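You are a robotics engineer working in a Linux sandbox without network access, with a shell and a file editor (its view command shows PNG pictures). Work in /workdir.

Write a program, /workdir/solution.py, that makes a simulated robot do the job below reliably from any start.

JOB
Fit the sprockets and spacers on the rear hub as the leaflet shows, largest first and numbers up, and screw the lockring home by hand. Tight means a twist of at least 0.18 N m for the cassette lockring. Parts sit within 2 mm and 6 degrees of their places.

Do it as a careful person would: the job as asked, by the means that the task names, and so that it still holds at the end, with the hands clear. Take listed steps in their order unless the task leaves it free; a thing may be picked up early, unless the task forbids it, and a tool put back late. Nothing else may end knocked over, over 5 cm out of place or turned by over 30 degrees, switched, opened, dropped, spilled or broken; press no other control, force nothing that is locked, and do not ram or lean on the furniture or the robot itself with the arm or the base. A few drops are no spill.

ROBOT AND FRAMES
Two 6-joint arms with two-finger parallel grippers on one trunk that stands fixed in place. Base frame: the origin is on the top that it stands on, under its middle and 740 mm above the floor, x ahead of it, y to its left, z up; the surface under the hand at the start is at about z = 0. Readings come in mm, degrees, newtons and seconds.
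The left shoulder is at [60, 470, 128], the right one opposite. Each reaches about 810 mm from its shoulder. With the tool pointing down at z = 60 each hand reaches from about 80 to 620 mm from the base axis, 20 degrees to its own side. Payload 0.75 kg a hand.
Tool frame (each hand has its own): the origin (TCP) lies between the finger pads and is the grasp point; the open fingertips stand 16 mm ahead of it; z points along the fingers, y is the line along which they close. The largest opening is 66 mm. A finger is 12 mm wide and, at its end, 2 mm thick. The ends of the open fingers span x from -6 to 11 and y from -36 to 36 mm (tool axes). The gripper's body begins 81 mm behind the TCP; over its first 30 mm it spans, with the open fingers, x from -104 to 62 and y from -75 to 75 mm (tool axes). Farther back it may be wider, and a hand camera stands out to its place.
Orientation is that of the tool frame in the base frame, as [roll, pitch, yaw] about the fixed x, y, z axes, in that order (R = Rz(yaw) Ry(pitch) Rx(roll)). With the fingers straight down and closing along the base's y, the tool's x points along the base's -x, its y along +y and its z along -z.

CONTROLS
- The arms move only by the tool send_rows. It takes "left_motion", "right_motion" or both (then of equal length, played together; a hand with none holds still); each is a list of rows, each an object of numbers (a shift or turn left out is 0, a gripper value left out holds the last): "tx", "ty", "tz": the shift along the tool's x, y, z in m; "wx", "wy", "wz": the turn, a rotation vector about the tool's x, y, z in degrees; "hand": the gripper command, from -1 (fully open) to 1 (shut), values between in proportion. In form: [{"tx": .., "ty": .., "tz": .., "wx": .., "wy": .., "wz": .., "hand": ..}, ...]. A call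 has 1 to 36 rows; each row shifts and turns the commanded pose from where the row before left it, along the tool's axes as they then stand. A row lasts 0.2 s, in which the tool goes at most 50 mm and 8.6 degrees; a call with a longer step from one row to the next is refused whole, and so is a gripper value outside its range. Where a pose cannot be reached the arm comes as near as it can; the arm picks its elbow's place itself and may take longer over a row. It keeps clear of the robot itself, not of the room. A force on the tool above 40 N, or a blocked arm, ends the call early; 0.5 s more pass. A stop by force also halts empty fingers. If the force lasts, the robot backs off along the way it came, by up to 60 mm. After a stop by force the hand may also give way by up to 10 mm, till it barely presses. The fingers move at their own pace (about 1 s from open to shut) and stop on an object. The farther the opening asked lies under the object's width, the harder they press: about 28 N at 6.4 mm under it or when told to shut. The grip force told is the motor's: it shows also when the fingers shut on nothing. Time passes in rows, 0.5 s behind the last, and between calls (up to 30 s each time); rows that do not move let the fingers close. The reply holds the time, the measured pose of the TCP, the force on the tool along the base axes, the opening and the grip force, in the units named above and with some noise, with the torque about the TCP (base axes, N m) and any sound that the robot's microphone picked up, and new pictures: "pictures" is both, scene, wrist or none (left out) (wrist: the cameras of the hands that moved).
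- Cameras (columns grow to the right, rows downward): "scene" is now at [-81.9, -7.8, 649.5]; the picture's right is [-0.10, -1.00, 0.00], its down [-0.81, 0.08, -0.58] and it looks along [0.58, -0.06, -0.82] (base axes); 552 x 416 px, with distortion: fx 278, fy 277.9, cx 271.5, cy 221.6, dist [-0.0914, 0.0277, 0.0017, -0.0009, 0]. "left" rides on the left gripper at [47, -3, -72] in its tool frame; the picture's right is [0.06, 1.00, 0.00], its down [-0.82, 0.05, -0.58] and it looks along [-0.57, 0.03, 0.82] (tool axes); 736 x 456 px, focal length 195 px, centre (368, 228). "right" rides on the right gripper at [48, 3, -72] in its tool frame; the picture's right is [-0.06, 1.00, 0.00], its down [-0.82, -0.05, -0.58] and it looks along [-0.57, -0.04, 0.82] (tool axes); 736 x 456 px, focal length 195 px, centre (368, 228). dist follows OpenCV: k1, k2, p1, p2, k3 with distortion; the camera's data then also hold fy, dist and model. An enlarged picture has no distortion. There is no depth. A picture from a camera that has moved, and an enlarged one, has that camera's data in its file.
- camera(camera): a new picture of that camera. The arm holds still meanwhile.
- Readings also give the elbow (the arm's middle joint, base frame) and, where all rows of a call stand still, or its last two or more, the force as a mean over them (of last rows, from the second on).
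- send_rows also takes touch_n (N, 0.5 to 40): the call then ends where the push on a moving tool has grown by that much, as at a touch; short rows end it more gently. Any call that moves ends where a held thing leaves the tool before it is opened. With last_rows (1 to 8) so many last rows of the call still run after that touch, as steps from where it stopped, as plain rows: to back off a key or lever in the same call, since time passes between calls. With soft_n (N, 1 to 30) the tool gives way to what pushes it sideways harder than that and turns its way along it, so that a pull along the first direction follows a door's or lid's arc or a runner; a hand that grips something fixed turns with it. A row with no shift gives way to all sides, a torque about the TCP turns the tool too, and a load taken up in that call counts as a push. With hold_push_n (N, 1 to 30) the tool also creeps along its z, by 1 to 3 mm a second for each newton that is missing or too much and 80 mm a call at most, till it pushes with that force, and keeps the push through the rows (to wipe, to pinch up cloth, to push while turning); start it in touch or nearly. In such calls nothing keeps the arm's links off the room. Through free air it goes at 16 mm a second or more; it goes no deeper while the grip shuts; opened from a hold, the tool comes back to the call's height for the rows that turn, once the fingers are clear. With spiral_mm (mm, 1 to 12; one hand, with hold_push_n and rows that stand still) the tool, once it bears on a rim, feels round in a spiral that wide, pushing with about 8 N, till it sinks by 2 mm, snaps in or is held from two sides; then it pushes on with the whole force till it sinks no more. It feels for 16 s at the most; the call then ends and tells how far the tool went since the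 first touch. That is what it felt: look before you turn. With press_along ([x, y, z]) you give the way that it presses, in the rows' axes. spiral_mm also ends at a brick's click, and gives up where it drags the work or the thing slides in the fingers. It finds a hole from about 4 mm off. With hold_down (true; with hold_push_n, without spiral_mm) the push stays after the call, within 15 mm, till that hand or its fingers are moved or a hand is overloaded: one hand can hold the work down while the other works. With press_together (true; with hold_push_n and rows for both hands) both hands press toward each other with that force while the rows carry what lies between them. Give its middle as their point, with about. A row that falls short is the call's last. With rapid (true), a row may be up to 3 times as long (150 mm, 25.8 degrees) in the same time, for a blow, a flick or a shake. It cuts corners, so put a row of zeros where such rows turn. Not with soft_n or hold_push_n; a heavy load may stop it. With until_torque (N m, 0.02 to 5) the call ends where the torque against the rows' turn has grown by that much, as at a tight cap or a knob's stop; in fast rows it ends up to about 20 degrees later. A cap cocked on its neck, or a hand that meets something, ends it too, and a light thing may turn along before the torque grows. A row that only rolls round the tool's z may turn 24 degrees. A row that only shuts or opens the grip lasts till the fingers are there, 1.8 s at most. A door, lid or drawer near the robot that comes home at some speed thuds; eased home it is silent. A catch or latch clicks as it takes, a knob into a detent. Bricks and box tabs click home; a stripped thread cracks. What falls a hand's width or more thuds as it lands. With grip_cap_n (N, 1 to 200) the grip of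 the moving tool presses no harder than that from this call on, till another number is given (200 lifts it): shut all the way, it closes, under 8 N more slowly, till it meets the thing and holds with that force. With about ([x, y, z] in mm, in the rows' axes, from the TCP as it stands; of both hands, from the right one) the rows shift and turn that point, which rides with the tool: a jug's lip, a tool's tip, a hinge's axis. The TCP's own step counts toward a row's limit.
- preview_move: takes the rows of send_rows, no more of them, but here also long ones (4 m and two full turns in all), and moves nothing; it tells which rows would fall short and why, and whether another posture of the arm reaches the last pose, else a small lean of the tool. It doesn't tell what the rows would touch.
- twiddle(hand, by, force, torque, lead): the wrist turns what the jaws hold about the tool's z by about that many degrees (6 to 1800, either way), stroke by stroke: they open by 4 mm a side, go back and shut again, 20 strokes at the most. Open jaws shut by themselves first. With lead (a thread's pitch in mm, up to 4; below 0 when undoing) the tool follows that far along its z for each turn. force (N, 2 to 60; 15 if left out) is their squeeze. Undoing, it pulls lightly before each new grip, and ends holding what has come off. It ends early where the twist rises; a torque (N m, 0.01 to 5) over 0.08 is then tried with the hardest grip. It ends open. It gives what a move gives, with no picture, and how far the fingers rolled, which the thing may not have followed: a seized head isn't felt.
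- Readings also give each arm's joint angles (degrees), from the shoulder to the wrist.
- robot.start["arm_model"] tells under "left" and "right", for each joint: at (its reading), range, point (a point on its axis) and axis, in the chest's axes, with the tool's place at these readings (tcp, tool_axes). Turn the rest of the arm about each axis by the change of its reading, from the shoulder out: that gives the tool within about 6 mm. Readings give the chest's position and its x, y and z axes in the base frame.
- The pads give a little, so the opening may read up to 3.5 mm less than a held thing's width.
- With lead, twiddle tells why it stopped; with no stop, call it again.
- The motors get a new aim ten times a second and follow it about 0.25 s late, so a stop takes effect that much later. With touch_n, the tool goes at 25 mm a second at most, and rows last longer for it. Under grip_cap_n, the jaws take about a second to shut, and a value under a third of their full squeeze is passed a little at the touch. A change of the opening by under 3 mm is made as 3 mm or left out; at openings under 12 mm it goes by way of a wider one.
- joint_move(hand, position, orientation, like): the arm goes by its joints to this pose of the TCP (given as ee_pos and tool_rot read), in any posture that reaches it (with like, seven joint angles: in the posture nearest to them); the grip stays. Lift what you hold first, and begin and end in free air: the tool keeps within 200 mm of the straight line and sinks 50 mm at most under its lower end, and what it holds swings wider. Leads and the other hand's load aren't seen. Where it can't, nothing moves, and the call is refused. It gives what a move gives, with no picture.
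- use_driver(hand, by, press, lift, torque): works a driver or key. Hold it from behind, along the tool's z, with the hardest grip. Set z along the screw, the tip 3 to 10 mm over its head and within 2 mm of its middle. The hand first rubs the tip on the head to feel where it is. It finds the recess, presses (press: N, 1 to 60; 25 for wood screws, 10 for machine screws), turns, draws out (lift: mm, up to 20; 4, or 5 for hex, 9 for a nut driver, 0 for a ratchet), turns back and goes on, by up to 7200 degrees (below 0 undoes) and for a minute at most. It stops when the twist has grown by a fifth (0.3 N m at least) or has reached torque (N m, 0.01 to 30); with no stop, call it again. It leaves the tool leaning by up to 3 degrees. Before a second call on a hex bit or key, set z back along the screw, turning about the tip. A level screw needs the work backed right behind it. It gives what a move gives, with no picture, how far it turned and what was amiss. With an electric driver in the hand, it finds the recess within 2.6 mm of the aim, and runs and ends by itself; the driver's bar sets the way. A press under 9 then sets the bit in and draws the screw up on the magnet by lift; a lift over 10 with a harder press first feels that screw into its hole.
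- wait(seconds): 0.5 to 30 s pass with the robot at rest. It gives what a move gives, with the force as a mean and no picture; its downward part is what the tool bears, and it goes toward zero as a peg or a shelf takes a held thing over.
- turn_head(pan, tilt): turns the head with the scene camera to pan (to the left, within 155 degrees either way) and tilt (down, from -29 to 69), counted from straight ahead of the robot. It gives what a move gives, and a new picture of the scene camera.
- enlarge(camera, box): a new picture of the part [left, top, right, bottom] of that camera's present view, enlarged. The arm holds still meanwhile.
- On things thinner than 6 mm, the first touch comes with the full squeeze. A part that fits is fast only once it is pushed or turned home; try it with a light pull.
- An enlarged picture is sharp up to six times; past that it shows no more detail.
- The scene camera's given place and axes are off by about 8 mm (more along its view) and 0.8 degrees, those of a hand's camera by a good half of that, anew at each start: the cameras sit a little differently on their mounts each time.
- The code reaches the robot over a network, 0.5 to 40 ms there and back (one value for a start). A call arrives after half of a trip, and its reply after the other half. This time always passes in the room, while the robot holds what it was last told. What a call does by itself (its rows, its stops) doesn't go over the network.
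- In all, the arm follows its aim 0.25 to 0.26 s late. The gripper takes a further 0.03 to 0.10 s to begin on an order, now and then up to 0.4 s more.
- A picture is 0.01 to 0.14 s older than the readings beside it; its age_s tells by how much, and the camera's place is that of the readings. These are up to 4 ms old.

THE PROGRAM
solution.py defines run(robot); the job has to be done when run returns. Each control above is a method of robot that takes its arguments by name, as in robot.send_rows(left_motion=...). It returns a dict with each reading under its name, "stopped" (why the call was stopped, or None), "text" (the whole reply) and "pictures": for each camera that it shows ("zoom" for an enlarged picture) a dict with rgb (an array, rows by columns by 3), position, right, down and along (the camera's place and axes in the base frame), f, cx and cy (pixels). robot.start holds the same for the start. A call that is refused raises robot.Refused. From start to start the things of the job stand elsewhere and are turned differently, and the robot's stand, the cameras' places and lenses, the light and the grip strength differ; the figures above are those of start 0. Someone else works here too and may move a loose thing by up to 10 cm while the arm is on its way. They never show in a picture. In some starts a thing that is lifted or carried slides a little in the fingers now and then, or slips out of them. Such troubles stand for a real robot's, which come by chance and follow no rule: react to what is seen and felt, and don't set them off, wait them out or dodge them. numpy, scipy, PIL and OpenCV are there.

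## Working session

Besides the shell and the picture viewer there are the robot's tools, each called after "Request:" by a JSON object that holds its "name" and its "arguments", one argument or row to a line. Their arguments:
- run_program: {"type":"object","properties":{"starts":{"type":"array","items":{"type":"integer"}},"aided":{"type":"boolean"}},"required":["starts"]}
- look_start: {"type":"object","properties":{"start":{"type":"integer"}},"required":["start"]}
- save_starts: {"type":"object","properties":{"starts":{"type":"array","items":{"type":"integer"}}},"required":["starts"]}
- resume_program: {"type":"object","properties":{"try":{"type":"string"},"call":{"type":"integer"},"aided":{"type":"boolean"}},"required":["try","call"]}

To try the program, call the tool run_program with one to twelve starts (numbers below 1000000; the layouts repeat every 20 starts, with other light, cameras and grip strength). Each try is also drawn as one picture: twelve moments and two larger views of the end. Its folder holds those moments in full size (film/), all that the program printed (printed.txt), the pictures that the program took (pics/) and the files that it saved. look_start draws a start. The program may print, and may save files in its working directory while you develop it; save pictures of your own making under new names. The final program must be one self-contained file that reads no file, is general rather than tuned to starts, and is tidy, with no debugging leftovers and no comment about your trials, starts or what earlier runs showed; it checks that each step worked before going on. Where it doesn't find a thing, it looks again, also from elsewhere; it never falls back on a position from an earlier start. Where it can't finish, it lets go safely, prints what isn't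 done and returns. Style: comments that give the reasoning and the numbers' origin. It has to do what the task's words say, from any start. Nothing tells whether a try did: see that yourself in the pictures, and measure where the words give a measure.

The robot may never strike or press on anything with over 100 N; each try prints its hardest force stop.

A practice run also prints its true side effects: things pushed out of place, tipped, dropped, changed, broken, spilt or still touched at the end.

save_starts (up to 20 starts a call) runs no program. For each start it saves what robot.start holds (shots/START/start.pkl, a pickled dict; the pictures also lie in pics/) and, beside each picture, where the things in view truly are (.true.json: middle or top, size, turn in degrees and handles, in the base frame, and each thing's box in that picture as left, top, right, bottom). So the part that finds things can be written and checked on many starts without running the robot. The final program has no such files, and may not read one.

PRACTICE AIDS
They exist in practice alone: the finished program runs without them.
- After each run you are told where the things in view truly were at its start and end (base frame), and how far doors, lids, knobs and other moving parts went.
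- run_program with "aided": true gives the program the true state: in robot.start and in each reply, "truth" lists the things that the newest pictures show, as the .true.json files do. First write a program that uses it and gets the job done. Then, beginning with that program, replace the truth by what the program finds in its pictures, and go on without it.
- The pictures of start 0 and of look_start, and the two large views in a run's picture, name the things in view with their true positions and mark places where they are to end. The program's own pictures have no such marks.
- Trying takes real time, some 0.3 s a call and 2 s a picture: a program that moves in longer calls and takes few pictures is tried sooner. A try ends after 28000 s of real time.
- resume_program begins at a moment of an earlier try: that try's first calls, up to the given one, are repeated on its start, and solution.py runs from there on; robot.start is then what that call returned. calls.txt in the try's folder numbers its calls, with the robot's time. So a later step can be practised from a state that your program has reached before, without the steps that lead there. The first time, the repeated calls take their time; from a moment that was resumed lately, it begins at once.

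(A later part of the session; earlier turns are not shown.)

```bash
cd /workdir; cat build.sh; wc -l src/*.py dev/*.py; cat src/a_geom.py src/b_vision.py
```

```text
#!/bin/bash
# build.sh xN [run state-name]
cd /workdir; cat src/[a-z]_*.py dev/log.py dev/$1.py > solution.py
if [ -n "$2" ]; then python3 - $2 $3 <<'P'
import sys,pickle,glob,base64
d=glob.glob('/workdir/runs/%s*'%sys.argv[1])[0]
L,N=pickle.load(open(d+'/log.pkl','rb'))
i,t,k=[n for n in N if n[1]=='state' and n[2]['name']==sys.argv[2]][-1]
open('/workdir/solution.py','a').write('\nSTATE = %r\n'%base64.b64encode(pickle.dumps(k)))
print(d,'resume at call',i+len(open(d+'/calls.txt').readlines())-(len(L)-1), 'clock', L[i][2].get('clock'))
P
fi
python3 -m py_compile solution.py
    81 src/a_geom.py
   206 src/b_vision.py
   262 src/c_arm.py
   104 src/d_models.py
    60 src/e_cal.py
    51 src/f_work.py
   264 src/g_job.py
   113 dev/ba.py
    48 dev/base.py
    49 dev/base2.py
    67 dev/board0.py
    55 dev/common.py
    53 dev/dims.py
    22 dev/e1.py
    34 dev/e2.py
    46 dev/e3.py
    50 dev/e4.py
    28 dev/e5.py
    54 dev/finger.py
    39 dev/finger2.py
    39 dev/fitarm.py
    15 dev/hubprof.py
    36 dev/kin.py
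    42 dev/log.py
    11 dev/mont.py
     0 dev/none.py
    26 dev/rl.py
    16 dev/show.py
     9 dev/stat.py
    37 dev/stations.py
    10 dev/t1.py
    16 dev/t2.py
    13 dev/t3.py
    11 dev/t4.py
    56 dev/vis.py
    20 dev/x1.py
    87 dev/x10.py
    88 dev/x11.py
    10 dev/x12.py
    27 dev/x2.py
     9 dev/x3.py
    33 dev/x4.py
    21 dev/x5.py
    23 dev/x6.py
    79 dev/x7.py
    78 dev/x8.py
    88 dev/x9.py
  2586 total
import cv2
import numpy as np
from scipy.optimize import least_squares
from scipy.spatial.transform import Rotation

DEG = np.pi / 180
UP = np.array([0.0, 0.0, 1.0])


# ---------------------------------------------------------------------------
# Poses: 4 x 4 matrices in mm.  A twist is a shift and a rotation vector (rad).
# ---------------------------------------------------------------------------

def turn(vector):
    return cv2.Rodrigues(np.asarray(vector, float))[0]


def turn_vector(matrix):
    return Rotation.from_matrix(matrix).as_rotvec()


def pose(place=(0, 0, 0), axes=None):
    T = np.eye(4)
    T[:3, 3] = place
    if axes is not None:
        T[:3, :3] = axes
    return T


def flat_pose(x, y, z, yaw=0.0):
    return pose((x, y, z), turn(UP * yaw))


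def inverse(T):
    return pose(-T[:3, :3].T @ T[:3, 3], T[:3, :3].T)


def apply(T, points):
    return np.asarray(points) @ T[:3, :3].T + T[:3, 3]


def nudged(T, twist):
    """T moved by a twist in its own axes."""
    return T @ pose(twist[:3], turn(twist[3:]))


def twist_between(A, B):
    """The twist that nudges A into B."""
    D = inverse(A) @ B
    return np.r_[D[:3, 3], turn_vector(D[:3, :3])]


def raised(T, height):
    return pose(UP * height) @ T


def nearest_rotation(columns):
    U, _, V = np.linalg.svd(np.array(columns, float).T)
    return U @ V


def yaw_of(T):
    return np.arctan2(T[1, 0] - T[0, 1], T[0, 0] + T[1, 1])


def tilt_of(T):
    return np.arccos(np.clip(T[2, 2], -1, 1))


def wrapped(angle, period=2 * np.pi):
    return (angle + period / 2) % period - period / 2


def spread(mm, degrees):
    """Six standard deviations of a twist."""
    return np.r_[np.broadcast_to(mm, 3), np.broadcast_to(degrees, 3) * DEG]


def polar(radius, angle):
    return np.stack([radius * np.cos(angle), radius * np.sin(angle)], -1)


# ---------------------------------------------------------------------------
# Pictures and edge fitting
# ---------------------------------------------------------------------------

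def blueness(rgb):
    return 4 * (rgb[..., 2] - rgb[..., 0]) / (rgb.sum(-1) + 40)


def woodiness(rgb):
    return (rgb[..., 0] - rgb[..., 2] + 0.3 * rgb[..., 1]) / 130


def redness(rgb):
    return 3 * (rgb[..., 0] - rgb[..., 1]) / (rgb.sum(-1) + 40)


def brightness(rgb):
    return np.sqrt(np.maximum(rgb.mean(-1), 0)) / 8


def darkness(rgb):
    return -brightness(rgb)


class Edges:
    """Points on a thing's edges, in its own frame.

    `along` is the edge's direction, with the thing on its left as seen from the
    camera.  `tint` is a colour measure that is higher on the thing than beside
    it, or None where that depends on the background.  `wall` is how far the
    side goes down from the edge: where the side shows, its foot is the outline.
    """

    def __init__(self, points, along, tint=None, wall=0.0):
        self.points = np.array(points, float)
        self.along = along / np.linalg.norm(along, axis=1, keepdims=True)
        self.tint, self.wall = tint, wall

    def outline(self, eye):
        """The points that make the outline for a camera at `eye`."""
        if not self.wall:
            return self.points
        shows = np.sum(np.cross(self.along, UP) * (eye - self.points), 1) > 0
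        return self.points - np.outer(shows, UP * self.wall)


def circle(radius, z, count, centre=(0, 0), hole=False, **looks):
    angle = np.arange(count) * 2 * np.pi / count
    along = np.c_[-np.sin(angle), np.cos(angle), 0 * angle]
    return Edges(np.c_[polar(radius, angle) + centre, z + 0 * angle], -along if hole else along, **looks)


def polygon(corners, z, step, margin, **looks):
    """The sides of a counter-clockwise polygon, short of its corners by `margin`."""
    corners = np.c_[corners, np.full(len(corners), z)]
    points, along = [], []
    for a, b in zip(corners, np.roll(corners, -1, 0)):
        length = np.linalg.norm(b - a)
        for t in np.linspace(margin, length - margin, max(2, round(length / step))):
            points.append(a + (b - a) * t / length)
            along.append(b - a)
    return Edges(points, np.array(along), **looks)


def rectangle(x, y):
    return np.array([(-x, -y), (x, -y), (x, y), (-x, y)])


def merged(edges):
    return Edges(np.vstack([e.points for e in edges]), np.vstack([e.along for e in edges]),
                 edges[0].tint, edges[0].wall)


class View:
    """A picture, with the pose of its camera in the frame of the board."""

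    def __init__(self, picture, camera):
        self.rgb = np.asarray(picture["rgb"], np.float32)
        self.camera, self.focal = camera, picture["f"]
        self.centre = np.array([picture["cx"], picture["cy"]]) - 0.5
        self.size = np.array(self.rgb.shape[1::-1])
        self.hidden = np.zeros(self.rgb.shape[:2], np.float32)
        self.blurred = {}

    def pixels(self, in_camera):
        return self.centre + self.focal * in_camera[..., :2] / np.maximum(in_camera[..., 2:], 1.0)

    def project(self, points):
        return self.pixels(apply(inverse(self.camera), points))

    def scale(self, point):
        """Pixels per mm at a point."""
        return self.focal / max(apply(inverse(self.camera), point)[2], 20.0)

    @staticmethod
    def sample(image, pixels):
        flat = pixels.reshape(-1, 2).astype(np.float32)
        rows = np.vstack([flat, np.zeros((-len(flat) % 4096, 2), np.float32)]).reshape(-1, 4096, 2)
        values = cv2.remap(image, rows, None, cv2.INTER_LINEAR, borderMode=cv2.BORDER_REPLICATE)
        return values.reshape(-1, *image.shape[2:])[:len(flat)].reshape(pixels.shape[:-1] + image.shape[2:])

    def colour(self, pixels, blur=0.8):
        if blur not in self.blurred:
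            self.blurred[blur] = cv2.GaussianBlur(self.rgb, (0, 0), blur)
        return self.sample(self.blurred[blur], pixels)

    def shows(self, pixels, margin=2.0):
        inside = np.all((pixels > margin) & (pixels < self.size - 1 - margin), -1)
        return inside & (self.sample(self.hidden, pixels) < 0.01)

    def hide(self, corners):
        """Leave out what lies behind the convex body with these corners."""
        hull = cv2.convexHull(np.clip(self.project(corners), -9000, 9000).astype(np.int32))
        cv2.fillConvexPoly(self.hidden, hull, 1.0)

    def trace(self, points, along, poses):
        """Pixels and outward normals of edge points, for one pose or a stack of them."""
        T = inverse(self.camera) @ poses
        axes = np.swapaxes(T[..., :3, :3], -1, -2)
        in_camera = points @ axes + T[..., None, :3, 3]
        pixels = self.pixels(in_camera)
        way = self.pixels(in_camera + 0.01 * along @ axes) - pixels
        normals = way[..., ::-1] * [-1, 1] / (np.linalg.norm(way, axis=-1, keepdims=True) + 1e-12)
        return pixels, normals, self.shows(pixels) & (in_camera[..., 2] > 15)

    def match(self, edges, T, reach):
        """For each edge point, the likeliest colour step within `reach` pixels across it."""
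        points = edges.outline(apply(inverse(T), self.camera[:3, 3]))
        pixels, normals, visible = self.trace(points, edges.along, T)
        points, pixels, normals = points[visible], pixels[visible], normals[visible]
        if not len(points):
            return points, pixels, normals, 0
        across = np.arange(-np.ceil(reach) - 1, np.ceil(reach) + 1.1, 0.5)
        line = pixels[:, None] + across[:, None] * normals[:, None]
        colours = self.colour(line)
        step = np.linalg.norm(colours[:, 2:] - colours[:, :-2], axis=2)
        before, here, after = step[:, :-2], step[:, 1:-1], step[:, 2:]
        peak = (here >= before) & (here >= after) & (here > 4) & self.shows(line[:, 2:-2])
        merit = np.sqrt(here)
        if edges.tint:
            tint = edges.tint(colours)
            merit = np.sqrt(np.clip(tint[:, :-4] - tint[:, 4:], 0, None))
            peak &= merit > 0.2
        merit = peak * merit * np.exp(-0.5 * (across[2:-2] / reach) ** 2)
        best = np.arange(len(points)), merit.argmax(1)
        curve = np.minimum(before[best] - 2 * here[best] + after[best], -1e-6)
        shift = across[best[1] + 2] + 0.25 * (before[best] - after[best]) / curve
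        found = peak[best]
        return points[found], (pixels + shift[:, None] * normals)[found], normals[found], len(points)

    def score(self, shape, poses, slack):
        """How well each of many poses puts the shape on colour steps, give or take `slack` pixels."""
        total = 0.0
        for edges in shape:
            points = edges.outline(apply(inverse(poses[len(poses) // 2]), self.camera[:3, 3]))
            pixels, normals, visible = self.trace(points, edges.along, poses)
            blur = round(max(1.0, slack / 2))
            inner, outer = (self.colour(pixels + side * slack * normals, blur) for side in (-1, 1))
            if edges.tint:
                step = edges.tint(inner) - edges.tint(outer)
            else:
                step = np.linalg.norm(inner - outer, axis=-1) / 150
            total = total + np.sum(visible * np.clip(step, -0.1, 0.5), -1)
        return total


class Fit:
    """The pose at which a shape's edges meet those in the pictures.

    `sights` pairs views with shapes (lists of Edges), `doubt` is the spread of
    the guess and `reaches` the narrowing search, in mm.  `share` is the part of
    the visible points that found their edge, `weight` the information matrix.
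    """

    def __init__(self, sights, guess, doubt, reaches, start=None):
        T = guess if start is None else start
        for reach in reaches:
            matches, self.visible = [], 0
            for view, shape in sights:
                span = np.clip(reach * view.scale(T[:3, 3]), 2.0, 40.0)
                for edges in shape:
                    *match, visible = view.match(edges, T, span)
                    matches.append((view, max(0.4, 0.2 * span), *match))
                    self.visible += visible
            for _ in range(4):
                self.weight, self.found = np.zeros((6, 6)), 0
                pull = twist_between(guess, T) / doubt ** 2
                for view, noise, points, pixels, normals in matches:
                    to_camera = inverse(view.camera) @ T
                    seen = apply(to_camera, points)
                    miss = np.sum((view.pixels(seen) - pixels) * normals, 1)
                    slope = np.c_[normals, -np.sum(normals * seen[:, :2], 1) / seen[:, 2]]
                    slope = (slope * view.focal / seen[:, 2:]) @ to_camera[:3, :3]
                    slope = np.c_[slope, np.cross(points, slope)]
                    # Neighbouring points err alike, so each counts as no better than a pixel.
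                    trust = 1 / (1 + (miss / noise) ** 2) ** 2 / max(1.0, noise) ** 2
                    self.weight += slope.T @ (slope * trust[:, None])
                    pull += slope.T @ (miss * trust)
                    self.found += np.sum(np.abs(miss) < 0.8)
                T = nudged(T, -np.linalg.solve(self.weight + np.diag(doubt ** -2.0), pull))
        self.pose = T
        self.share = self.found / max(self.visible, 1)
        values, vectors = np.linalg.eigh(self.weight)
        self.root = np.sqrt(np.maximum(values, 0))[:, None] * vectors.T
```

```bash
cd /workdir; cat src/c_arm.py src/d_models.py
```

```text
# ---------------------------------------------------------------------------
# The arms
# ---------------------------------------------------------------------------

class Trouble(Exception):
    """A step did not work out."""


# A finger in the tool's frame, with y counted from its pad: two convex bodies round it.
FINGER_BODIES = [
    np.array([(9, -1, 17), (-2.5, -1, 17), (9, 3, 17), (-2.5, 3, 17),
              (19, 2, -35), (-21, 2, -35), (19, 26, -35), (-21, 26, -35)]),
    np.array([(x, y, z) for x in (-24, 24) for y in (-8, 47) for z in (-35, -62)])]


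def hand_axes(heading, lean, camera_ahead):
    """Tool axes with the fingers leaning by `lean` from straight down toward `heading`.

    They close across the heading.  The camera is on the side that they lean
    toward (it then looks nearly straight down), or on the other.
    """
    down = np.diag([1.0, -1.0, -1.0]) if camera_ahead else np.diag([-1.0, 1.0, -1.0])
    return turn(UP * heading) @ turn([0, -lean, 0]) @ down


def camera_pose(picture):
    return pose(picture["position"], nearest_rotation([picture[k] for k in ("right", "down", "along")]))


class Arm:
    """One arm: its joints as they read, where the hand then truly is, and its moves.

    The true hand is found by a calibration of 16 numbers: the zero of each joint,
    the camera's seat, and the place and turn of the board against the base.
    """

    JOINTS = [0, 1, 3, 4, 5, 6]  # the third reading belongs to no joint
    DOUBT = np.r_[np.array([1, 1, 1, 3, 3, 4]) * DEG, spread((4, 4, 8), 0.5), [20, 20, 1.5, 0.06]]
    # Friction leaves each moving joint this far behind its command (measured).
    LAG = np.array([0.12, 0.6, 0.28, 0.1, 0.1, 0.06]) * DEG

    def __init__(self, robot, side):
        self.robot, self.side = robot, side
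        start = robot.start
        model = start["arm_model"][side]
        chest = pose(start["chest position"], nearest_rotation(start["chest axes"]))
        self.q0 = np.array(model["at"])[self.JOINTS] * DEG
        self.limits = np.array(model["range"])[self.JOINTS] * DEG
        self.pivots = apply(chest, np.array(model["point"])[self.JOINTS])
        self.axes = np.array(model["axis"])[self.JOINTS] @ chest[:3, :3].T
        self.axes /= np.linalg.norm(self.axes, axis=1, keepdims=True)
        self.tool0 = chest @ pose(model["tcp"], nearest_rotation(model["tool_axes"]))
        self.board = np.eye(4)
        self.calibration = np.zeros(len(self.DOUBT))
        self.board_fits = []
        self.bias = np.zeros(3)
        self.take(start)
        self.lens = {key: start["pictures"][side][key] for key in ("f", "cx", "cy")}
        self.lens["size"] = np.array(start["pictures"][side]["rgb"].shape[1::-1])
        self.mount = inverse(self.chain(self.q)[0]) @ camera_pose(start["pictures"][side])
        self.aim = self.q.copy()  # the command, as far as it is known

    # Kinematics

    def chain(self, q):
        """The tool's pose in the base frame, and its Jacobian."""
        T, axes, pivots = np.eye(4), [], []
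        for axis, pivot, angle in zip(self.axes, self.pivots, q - self.q0):
            axes.append(T[:3, :3] @ axis)
            pivots.append(apply(T, pivot))
            R = turn(axis * angle)
            T = T @ pose(pivot - R @ pivot, R)
        T = T @ self.tool0
        return T, np.vstack([np.cross(axes, T[:3, 3] - pivots).T, np.transpose(axes)])

    def tool(self, q=None, calibration=None):
        """The true pose of the tool in the frame of the board."""
        q = self.q if q is None else q
        c = self.calibration if calibration is None else calibration
        return inverse(self.board @ flat_pose(*c[12:])) @ self.chain(q + c[:6])[0]

    def seat(self, calibration=None):
        """The true pose of the camera in the tool's frame."""
        c = self.calibration if calibration is None else calibration
        return nudged(self.mount, c[6:12])

    def solve(self, goal, q, true=True):
        """Joint readings near q that put the tool at `goal`, or None."""
        lever = np.array([1, 1, 1, 200, 200, 200])
        if true:
            goal = self.board @ flat_pose(*self.calibration[12:]) @ goal
        for _ in range(50):
            T, jacobian = self.chain(q + true * self.calibration[:6])
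            miss = lever * np.r_[goal[:3, 3] - T[:3, 3], turn_vector(goal[:3, :3] @ T[:3, :3].T)]
            if np.linalg.norm(miss) < 0.005:
                return q
            jacobian = jacobian * lever[:, None]
            step = np.linalg.solve(jacobian.T @ jacobian + np.eye(6), jacobian.T @ miss)
            q = q + step * min(1.0, 0.3 / np.abs(step).max())
        return None

    def room(self, q):
        """How far the joints are from a limit, a stretched elbow or a straight wrist."""
        if q is None:
            return -np.inf
        return min(np.min(q - self.limits[:, 0]) - 2 * DEG, np.min(self.limits[:, 1] - q) - 2 * DEG,
                   q[2] - 24 * DEG, 158 * DEG - q[2], q[4] - 14 * DEG)

    def posture(self, goal):
        """The elbow-up posture for a pose, or None if there is none."""
        for roll in (0.0, 2.0, -2.0):
            q = self.solve(goal, np.r_[self.q0[0], 0.0, 80 * DEG, 0.0, 80 * DEG, roll])
            if q is not None:
                q[5] = wrapped(q[5])
                return q if self.room(q) > 0 else None
        return None

    def reconcile(self, pairs):
        """Find the camera's told seat, and the constant by which the told tool and camera disagree."""
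        rows = np.vstack([np.c_[tool[:3, :3], np.eye(3)] for tool, _ in pairs] + [0.1 * np.eye(6)[3:]])
        shifts = np.concatenate([camera[:3, 3] - tool[:3, 3] for tool, camera in pairs] + [np.zeros(3)])
        place, self.bias = np.linalg.lstsq(rows, shifts, rcond=None)[0].reshape(2, 3)
        self.mount = pose(place, nearest_rotation(sum(camera[:3, :3].T @ tool[:3, :3] for tool, camera in pairs)))

    def calibrate(self):
        """Fit the calibration to all that the camera has seen of the board and the fingers."""
        def misses(c):
            rows = [c / self.DOUBT]
            for q, camera, root in self.board_fits:
                rows.append(root @ twist_between(np.eye(4), self.tool(q, c) @ self.seat(c) @ inverse(camera)))
            return np.concatenate(rows)
        result = least_squares(misses, self.calibration, x_scale=self.DOUBT, max_nfev=12)
        self.calibration = result.x
        return result.fun[len(self.DOUBT):].reshape(-1, 6)

    # Readings and pictures

    def take(self, reply):
        side = self.side
        axes = Rotation.from_euler("xyz", reply[side + "_tool_rot"], degrees=True).as_matrix()
        q = np.array(reply[side + "_joint angles"])[self.JOINTS] * DEG
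        self.reading = pose(reply[side + "_ee_pos"], axes)
        exact = self.solve(pose(self.bias) @ self.reading, q, true=False)
        self.q = q if exact is None else exact  # the pose is told more finely than the joints
        self.opening = reply[side + "_opening"]
        self.force = np.array(reply[side + "_force"])
        self.reply = reply

    def view(self, picture):
        self.q = self.joints_for(picture, self.q)
        return self.view_from(picture, self.q, self.opening)

    def joints_for(self, picture, near):
        q = self.solve(camera_pose(picture) @ inverse(self.mount), near, true=False)
        return near if q is None else q

    def view_from(self, picture, q, opening):
        view = View(picture, self.tool(q) @ self.seat())
        for side in (-1, 1):
            for body in FINGER_BODIES:
                view.hide(apply(self.tool(q), (body + [0, opening / 2, 0]) * [1, side, 1]))
        return view

    def look(self):
        return self.view(self.robot.camera(camera=self.side)["pictures"][self.side])

    def look_at(self, point, radius):
        """An enlarged picture of a ball round a point."""
        lens, size = self.lens, self.lens["size"]
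        x, y, z = apply(inverse(self.tool() @ self.seat()), point)
        if z < 20:
            raise Trouble("the %s camera faces away from what it should see" % self.side)
        centre = np.array([lens["cx"], lens["cy"]]) + lens["f"] * np.array([x, y]) / z
        # Past six times an enlargement shows no more.
        half = size / 2 * np.clip(2 * radius * lens["f"] * np.linalg.norm([x, y, z]) / z ** 2 / size[1], 1 / 6, 1)
        centre = np.clip(centre, half, size - half)
        box = [int(round(v)) for v in np.r_[centre - half, centre + half]]
        return self.view(self.robot.enlarge(camera=self.side, box=box)["pictures"]["zoom"])

    # Moves

    def send(self, aims, hand=None, rest=2, **options):
        """Command these joint values, a row each, and rest.  Returns why it stopped, or None."""
        rows, before = [], self.chain(self.aim)[0]
        for self.aim in aims:
            after = self.chain(self.aim)[0]
            step = twist_between(before, after) / [1000, 1000, 1000, DEG, DEG, DEG]
            rows.append(dict(zip(("tx", "ty", "tz", "wx", "wy", "wz"), map(float, step))))
            before = after
        rows += [{} for _ in range(rest)]
        if hand is not None:
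            rows[0]["hand"] = float(hand)
        for first in range(0, len(rows), 36):
            self.take(self.robot.send_rows(**{self.side + "_motion": rows[first:first + 36]}, **options))
            if self.reply["stopped"]:
                self.aim = self.q.copy()
                return self.reply["stopped"]
        if np.linalg.norm(twist_between(before, self.chain(self.q)[0])[:3]) > 35:
            self.aim = self.q.copy()
            return "it fell short"
        return None

    def follow(self, path, **options):
        """Take the joints through a path, leading each by its lag."""
        start, aims = self.q, []
        lead = np.clip(self.aim - self.q, -self.LAG, self.LAG)
        for before, q in zip([start] + path, path):
            lead = np.clip(lead + 4 * (q - before), -self.LAG, self.LAG)
            aims.append(q + lead)
        stopped = self.send(aims, **options)
        if stopped:
            raise Trouble("the %s arm was stopped: %s" % (self.side, stopped))
        return lead

    def line(self, goal, speed, q=None):
        """The joint path of a straight move, easing in and out; `speed` in mm a row."""
        q = self.q if q is None else q
        start = self.tool(q)
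        twist = twist_between(start, goal)
        length = max(np.linalg.norm(twist[:3]), np.linalg.norm(twist[3:]) * 300)
        count = max(1, int(np.ceil(1.6 * length / speed)))
        path = []
        for t in np.arange(1, count + 1) / count:
            q = self.solve(nudged(start, twist * t * t * (3 - 2 * t)), q)
            if self.room(q) < -1 * DEG:
                raise Trouble("the %s arm cannot reach that far" % self.side)
            path.append(q)
        return path

    def swing(self, goal, speed=40.0):
        """The path straight through joint space to the joint values `goal`."""
        steps = [self.q + (goal - self.q) * t for t in np.linspace(0, 1, 11)]
        poses = [self.chain(q)[0] for q in steps]
        twists = np.array([twist_between(a, b) for a, b in zip(poses, poses[1:])])
        length = 10 * max(np.linalg.norm(twists[:, :3], axis=1).max(), np.linalg.norm(twists[:, 3:], axis=1).max() * 300)
        count = max(1, int(np.ceil(1.6 * length / speed)))
        return [self.q + (goal - self.q) * t * t * (3 - 2 * t) for t in np.arange(1, count + 1) / count]

    def go(self, path, **options):
        """A move through free air, which also tells how the command lies against the readings."""
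        lead = self.follow(path, **options)
        self.aim = self.aim + 0.7 * (self.q + lead - self.aim)

    def move(self, goal, speed=30.0, **options):
        self.go(self.line(goal, speed), **options)

    def grip(self, opening, **options):
        """Ask for an opening in mm; the fingers take a second from open to shut."""
        hand = np.clip(1 - opening / 33.0, -1, 1)
        return self.send([], hand=hand, rest=4 + int(abs(opening - self.opening) / 13), **options)


    def through(self, poses, **options):
        """Command a row for each pose, whether or not the hand can follow."""
        q, path = self.q, []
        for goal in poses:
            q = self.solve(goal, q)
            if self.room(q) < -1 * DEG:
                raise Trouble("the %s arm cannot reach that far" % self.side)
            path.append(q)
        self.follow(path, **options)

# ---------------------------------------------------------------------------
# The work board and the parts, measured in enlarged pictures.  The board's frame
# has its origin under the board's middle, on the table, with x away from the robot.
# ---------------------------------------------------------------------------

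BOARD_TOP = 30.0
BOARD_HALF = (130.0, 270.0)
PEG_TOP = 52.0
RIB_TOP = 48.0  # the parts rest on ribs round the pegs
PEGS = [(-80, 89), (-80, 157), (-80, 225), (60, -215), (-65, -115), (55, -110), (-65, -210)]
HUB_PLACE = (30.0, 0.0)
HUB_TOP = 153.0
SPLINE_PITCH = 40 * DEG

MAT = polygon(rectangle(129.6, 269.6) + (0.3, 0), BOARD_TOP, 5, 5, tint=blueness)
FRAME = polygon(rectangle(49.15, 59.15) + HUB_PLACE, 37.8, 4, 3, tint=lambda rgb: -blueness(rgb))
ROUGH_BOARD = [polygon(rectangle(*BOARD_HALF), BOARD_TOP, 18, 5, tint=blueness),
               merged([circle(13.9, PEG_TOP, 7, peg, tint=woodiness) for peg in PEGS])]


def teeth(count, z, wall):
    """A sprocket's outline, for a 12.7 mm chain, with a gap toward -y."""
    tip = 6.35 / np.sin(np.pi / count) + 1.7

    def outline(u):
        depth = np.interp(np.abs(u - np.round(u)), [0, .06, .12, .18, .25, .32, .38, .44, .5],
                          [5.16, 4.97, 4.57, 3.62, 2.18, 0.93, 0.05, 0, 0])
        return np.c_[polar(tip - depth, (u / count - 0.25) * 2 * np.pi), z + 0 * u]
    u = np.add.outer(np.arange(count), [-.45, -.3, -.2, -.09, 0, .09, .2, .3, .45]).ravel()
    return Edges(outline(u), outline(u + 0.015) - outline(u - 0.015), wall=wall)


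def bore(z, wall):
    """The splined bore: nine notches, one toward -y."""
    points, along = [], []
    for notch in np.arange(9) * SPLINE_PITCH - np.pi / 2:
        for radius, degrees in ((17.44, -5), (17.44, 0), (17.44, 5), (16.25, 15), (16.25, 20), (16.25, 25)):
            points.append(polar(radius, notch + degrees * DEG))
            along.append(polar(1, notch + (degrees - 90) * DEG))
        for side in (-1, 1):
            points.append(polar(16.9, notch + side * 10.1 * DEG))
            along.append(polar(side, notch + side * 10.1 * DEG))
    flat = np.zeros(len(points))
    return Edges(np.c_[points, flat + z], np.c_[along, flat], wall=wall)


# The hub, with its origin in the middle of its top: the nut in the recess, the rim, the spoke holes.
def hexagon(apothem, z, **looks):
    return polygon(polar(apothem / np.cos(30 * DEG), (np.arange(6) * 60 - 90) * DEG), z, 0.8, 0.8, **looks)


NUT = [hexagon(5.65, -2.0), hexagon(6.52, -2.7)]
RIM = [circle(radius, 0, 40) for radius in (14.05, 14.6)]
SPOKE_HOLES = merged([circle(1.27, -39.6, 6, polar(25.03, k * np.pi / 8), tint=brightness) for k in range(16)])

SHAPES = {
    'cluster': [teeth(28, 2.2, 2.2), teeth(21, 12.2, 0), bore(12.2, 0)],
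    '17': [teeth(17, 2, 2), bore(2, 0)], '15': [teeth(15, 2, 2), bore(2, 0)], '13': [teeth(13, 2, 2), bore(2, 0)],
    '11': [teeth(11, 5, 2), bore(5, 0)],
    'spacer': [circle(20.85, 2.8, 72, tint=redness, wall=2.8), circle(17.6, 2.8, 72, hole=True, tint=redness, wall=2.8)],
    'lock': [circle(19.6, 13.4, 60), circle(10.5, 13.5, 48, hole=True)],
}


def find_board(picture, distortion):
    """The board's pose in the base frame, to about 15 mm, from the head's camera; or None."""
    cell = 4.0
    x, y = np.meshgrid(np.arange(-100, 800, cell), np.arange(-600, 600, cell), indexing="ij")
    seen = apply(inverse(camera_pose(picture)), np.dstack([x, y, BOARD_TOP + 0 * x]))
    flat = seen[..., :2] / np.maximum(seen[..., 2:], 1.0)
    square = np.minimum(np.sum(flat ** 2, -1, keepdims=True), 2.0)
    view = View(picture, np.eye(4))
    pixels = view.centre + view.focal * flat * (1 + distortion[0] * square + distortion[1] * square ** 2)
    rgb = view.colour(pixels)
    lit = view.shows(pixels) & (rgb.mean(-1) > 35)  # the black arms tell nothing either way
    blue = np.where(lit, np.where(blueness(rgb) > 0.3, 1.0, -1.0), 0.0).astype(np.float32)
    best = (0.0, None)
    u, v = np.meshgrid(*[np.arange(-85, 86) * cell] * 2, indexing="ij")
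    for yaw in np.arange(-30, 31, 2) * DEG:
        beyond = np.maximum(np.abs(u * np.cos(yaw) + v * np.sin(yaw)) - BOARD_HALF[0],
                            np.abs(v * np.cos(yaw) - u * np.sin(yaw)) - BOARD_HALF[1])
        band = (-np.sign(beyond) * (np.abs(beyond) < 24)).astype(np.float32)
        merit = cv2.filter2D(blue, -1, band, borderType=cv2.BORDER_CONSTANT) / np.abs(band).sum()
        at = np.unravel_index(merit.argmax(), merit.shape)
        if merit[at] > best[0]:
            best = (merit[at], flat_pose(x[at], y[at], 0, yaw))
    return best


def fit_board(view, search):
    """Fit the mat and the vise's frame, first trying turns of the camera up to `search` degrees."""
    eye = view.camera[:3, 3]
    far = np.sum(np.cross(FRAME.along, UP) * (eye - FRAME.points), 1) < 0  # the near sides show their foot
    shape = [MAT, Edges(FRAME.points[far], FRAME.along[far], FRAME.tint)]
    view.hide([(HUB_PLACE[0] + x, HUB_PLACE[1] + y, z) for x in (-32, 32) for y in (-32, 32) for z in (40, HUB_TOP)])
    if not search:
        return Fit([(view, shape)], np.eye(4), spread(40, 10), (2, 1, 1))
    steps = np.arange(-search, search + 0.1, 2) * DEG
    poses = np.array([view.camera @ pose((0, 0, z), turn((a, b, c))) @ inverse(view.camera)
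                      for z in (-12, 0, 12) for a in steps for b in steps for c in steps])
    starts = poses[np.argsort(-view.score(ROUGH_BOARD, poses, 4.0))[:4]]
    fits = [Fit([(view, shape)], np.eye(4), spread(40, 10), (10, 6, 3, 1, 1), start) for start in starts]
    return max(fits, key=lambda fit: fit.found)
```

```bash
cd /workdir; cat src/e_cal.py src/f_work.py
```

```text
TIP = 16.0  # the fingertips stand this far ahead of the tool's origin


def tips_at(place, axes):
    """The tool pose that puts the point between the fingertips at `place`."""
    return pose(np.asarray(place, float) - TIP * axes[:, 2], axes)


def azimuth(arm, place):
    x, y = np.asarray(place[:2]) - apply(inverse(arm.board), arm.pivots[0])[:2]
    return np.arctan2(y, x)


def park(arm, ahead=True, **options):
    sign = 1 if arm.side == "left" else -1
    goal = inverse(arm.board) @ pose((270, 280 * sign, 230), hand_axes(-0.1 * sign, 0.35, ahead))
    arm.go(arm.swing(arm.posture(goal)), **options)


STATIONS = [(-70, 120, 230, 10, 0, False), (-90, 170, 140, 60, -15, False), (-60, 110, 200, -60, 5, False),
            (-50, 40, 200, 0, 25, False), (-20, 40, 200, 30, 30, True), (-40, 170, 130, 40, 20, True),
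            (20, 170, 140, 70, 0, True)]


def sight(arm, shot, search):
    """What a picture tells of the camera's pose against the board."""
    view = arm.view_from(*shot)
    fit = fit_board(view, search)
    return shot[1], inverse(fit.pose) @ view.camera, fit.root, fit


def refine(arm, shots, pairs):
    """Fit all pictures again from where the calibration now puts them, and the fingers too."""
    arm.reconcile(pairs)
    shots = [(picture, arm.joints_for(picture, q), opening) for picture, q, opening in shots]
    arm.board_fits = [(shot[1], *fit[1:]) for shot, fit in zip(shots, arm.board_fits)]
    arm.calibrate()
    arm.board_fits = [sight(arm, shot, 0)[:3] for shot in shots]
    misses = arm.calibrate()
    log(arm.side, 'calibrated', np.linalg.norm(misses, axis=1))  # dbg


def calibrate(arm):
    sign = 1 if arm.side == "left" else -1
    shots, pairs = [], []
    for x, y, z, heading, lean, ahead in STATIONS:
        place = (x, y * sign, z)
        q = arm.posture(tips_at(place, hand_axes(azimuth(arm, place) + sign * heading * DEG, lean * DEG, ahead)))
        if q is None:
            continue
        arm.go(arm.swing(q))
        picture = arm.robot.camera(camera=arm.side)["pictures"][arm.side]
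        pairs.append((arm.reading, camera_pose(picture)))
        arm.view(picture)
        shots.append((picture, arm.q, arm.opening))
        *found, fit = sight(arm, shots[-1], (8, 6, 4, 4, 2, 2, 2)[len(arm.board_fits)])
        arm.board_fits.append(found)
        misses = arm.calibrate()
    refine(arm, shots, pairs)


HUB = NUT + RIM


def find_hub(view, guess, span):
    for step in (0.3, 0.08):
        steps = np.arange(-span, span + 0.01, step)
        poses = np.array([flat_pose(x, y, 0) @ guess for x in steps for y in steps])
        merit = view.score(HUB, poses, 1.0)
        guess, span = poses[merit.argmax()], 0.4
    return Fit([(view, HUB)], guess, spread((0.3, 0.3, 0.1), (0.01, 0.01, 1)), (0.3, 0.3))


def locate(view, shape, guess, span, turns):
    """Fit a level shape near `guess`, first trying shifts up to `span` mm and these turns."""
    steps = np.arange(-span, span + 0.1, 1.0)
    poses = np.array([flat_pose(x, y, 0) @ guess @ flat_pose(0, 0, 0, a * DEG)
                      for x in steps for y in steps for a in turns])
    best = poses[view.score(shape, poses, max(1.5, 0.6 * view.scale(guess[:3, 3]))).argmax()]
    return Fit([(view, shape)], best, spread((3, 3, 0.7), (0.5, 0.5, 5)), (1.2, 0.7, 0.4, 0.4))


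def settle(arm, goal, across=0.8, along=1.2, speed=30.0, tries=4):
    for _ in range(tries):
        arm.move(goal, speed)
        miss = apply(arm.tool(), (0, 0, TIP)) - apply(goal, (0, 0, TIP))
        if np.linalg.norm(miss[:2]) < across and abs(miss[2]) < along:
            return True
    return False


def best_fit(view, shape, guess, doubt, poses, tries=5):
    """Fit from the guess and, unless that is plainly right, from the likeliest of other poses."""
    reaches = (3, 2, 1.2, 0.7, 0.4, 0.4)
    near = Fit([(view, shape)], guess, doubt, reaches)
    if near.share > 0.7:
        return near
    merit = view.score(shape, poses, max(2.0, 0.8 * view.scale(guess[:3, 3])))
    fits = [Fit([(view, shape)], poses[k], doubt, reaches) for k in np.argsort(-merit)[:tries]]
    other = max(fits, key=lambda fit: fit.found)
    # A ring looks much the same at the mirrored tilt, so another pose must be clearly better.
    return other if other.found > 1.2 * near.found else near


def scattered(centre, doubt, count):
    """Twists, as poses, scattered round the pose `centre`."""
    twists = np.random.default_rng(0).normal(size=(count, 6)) * doubt
    poses = np.tile(np.eye(4), (count, 1, 1))
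    poses[:, :3, :3], poses[:, :3, 3] = Rotation.from_rotvec(twists[:, 3:]).as_matrix(), twists[:, :3]
    return centre @ poses @ inverse(centre)
```

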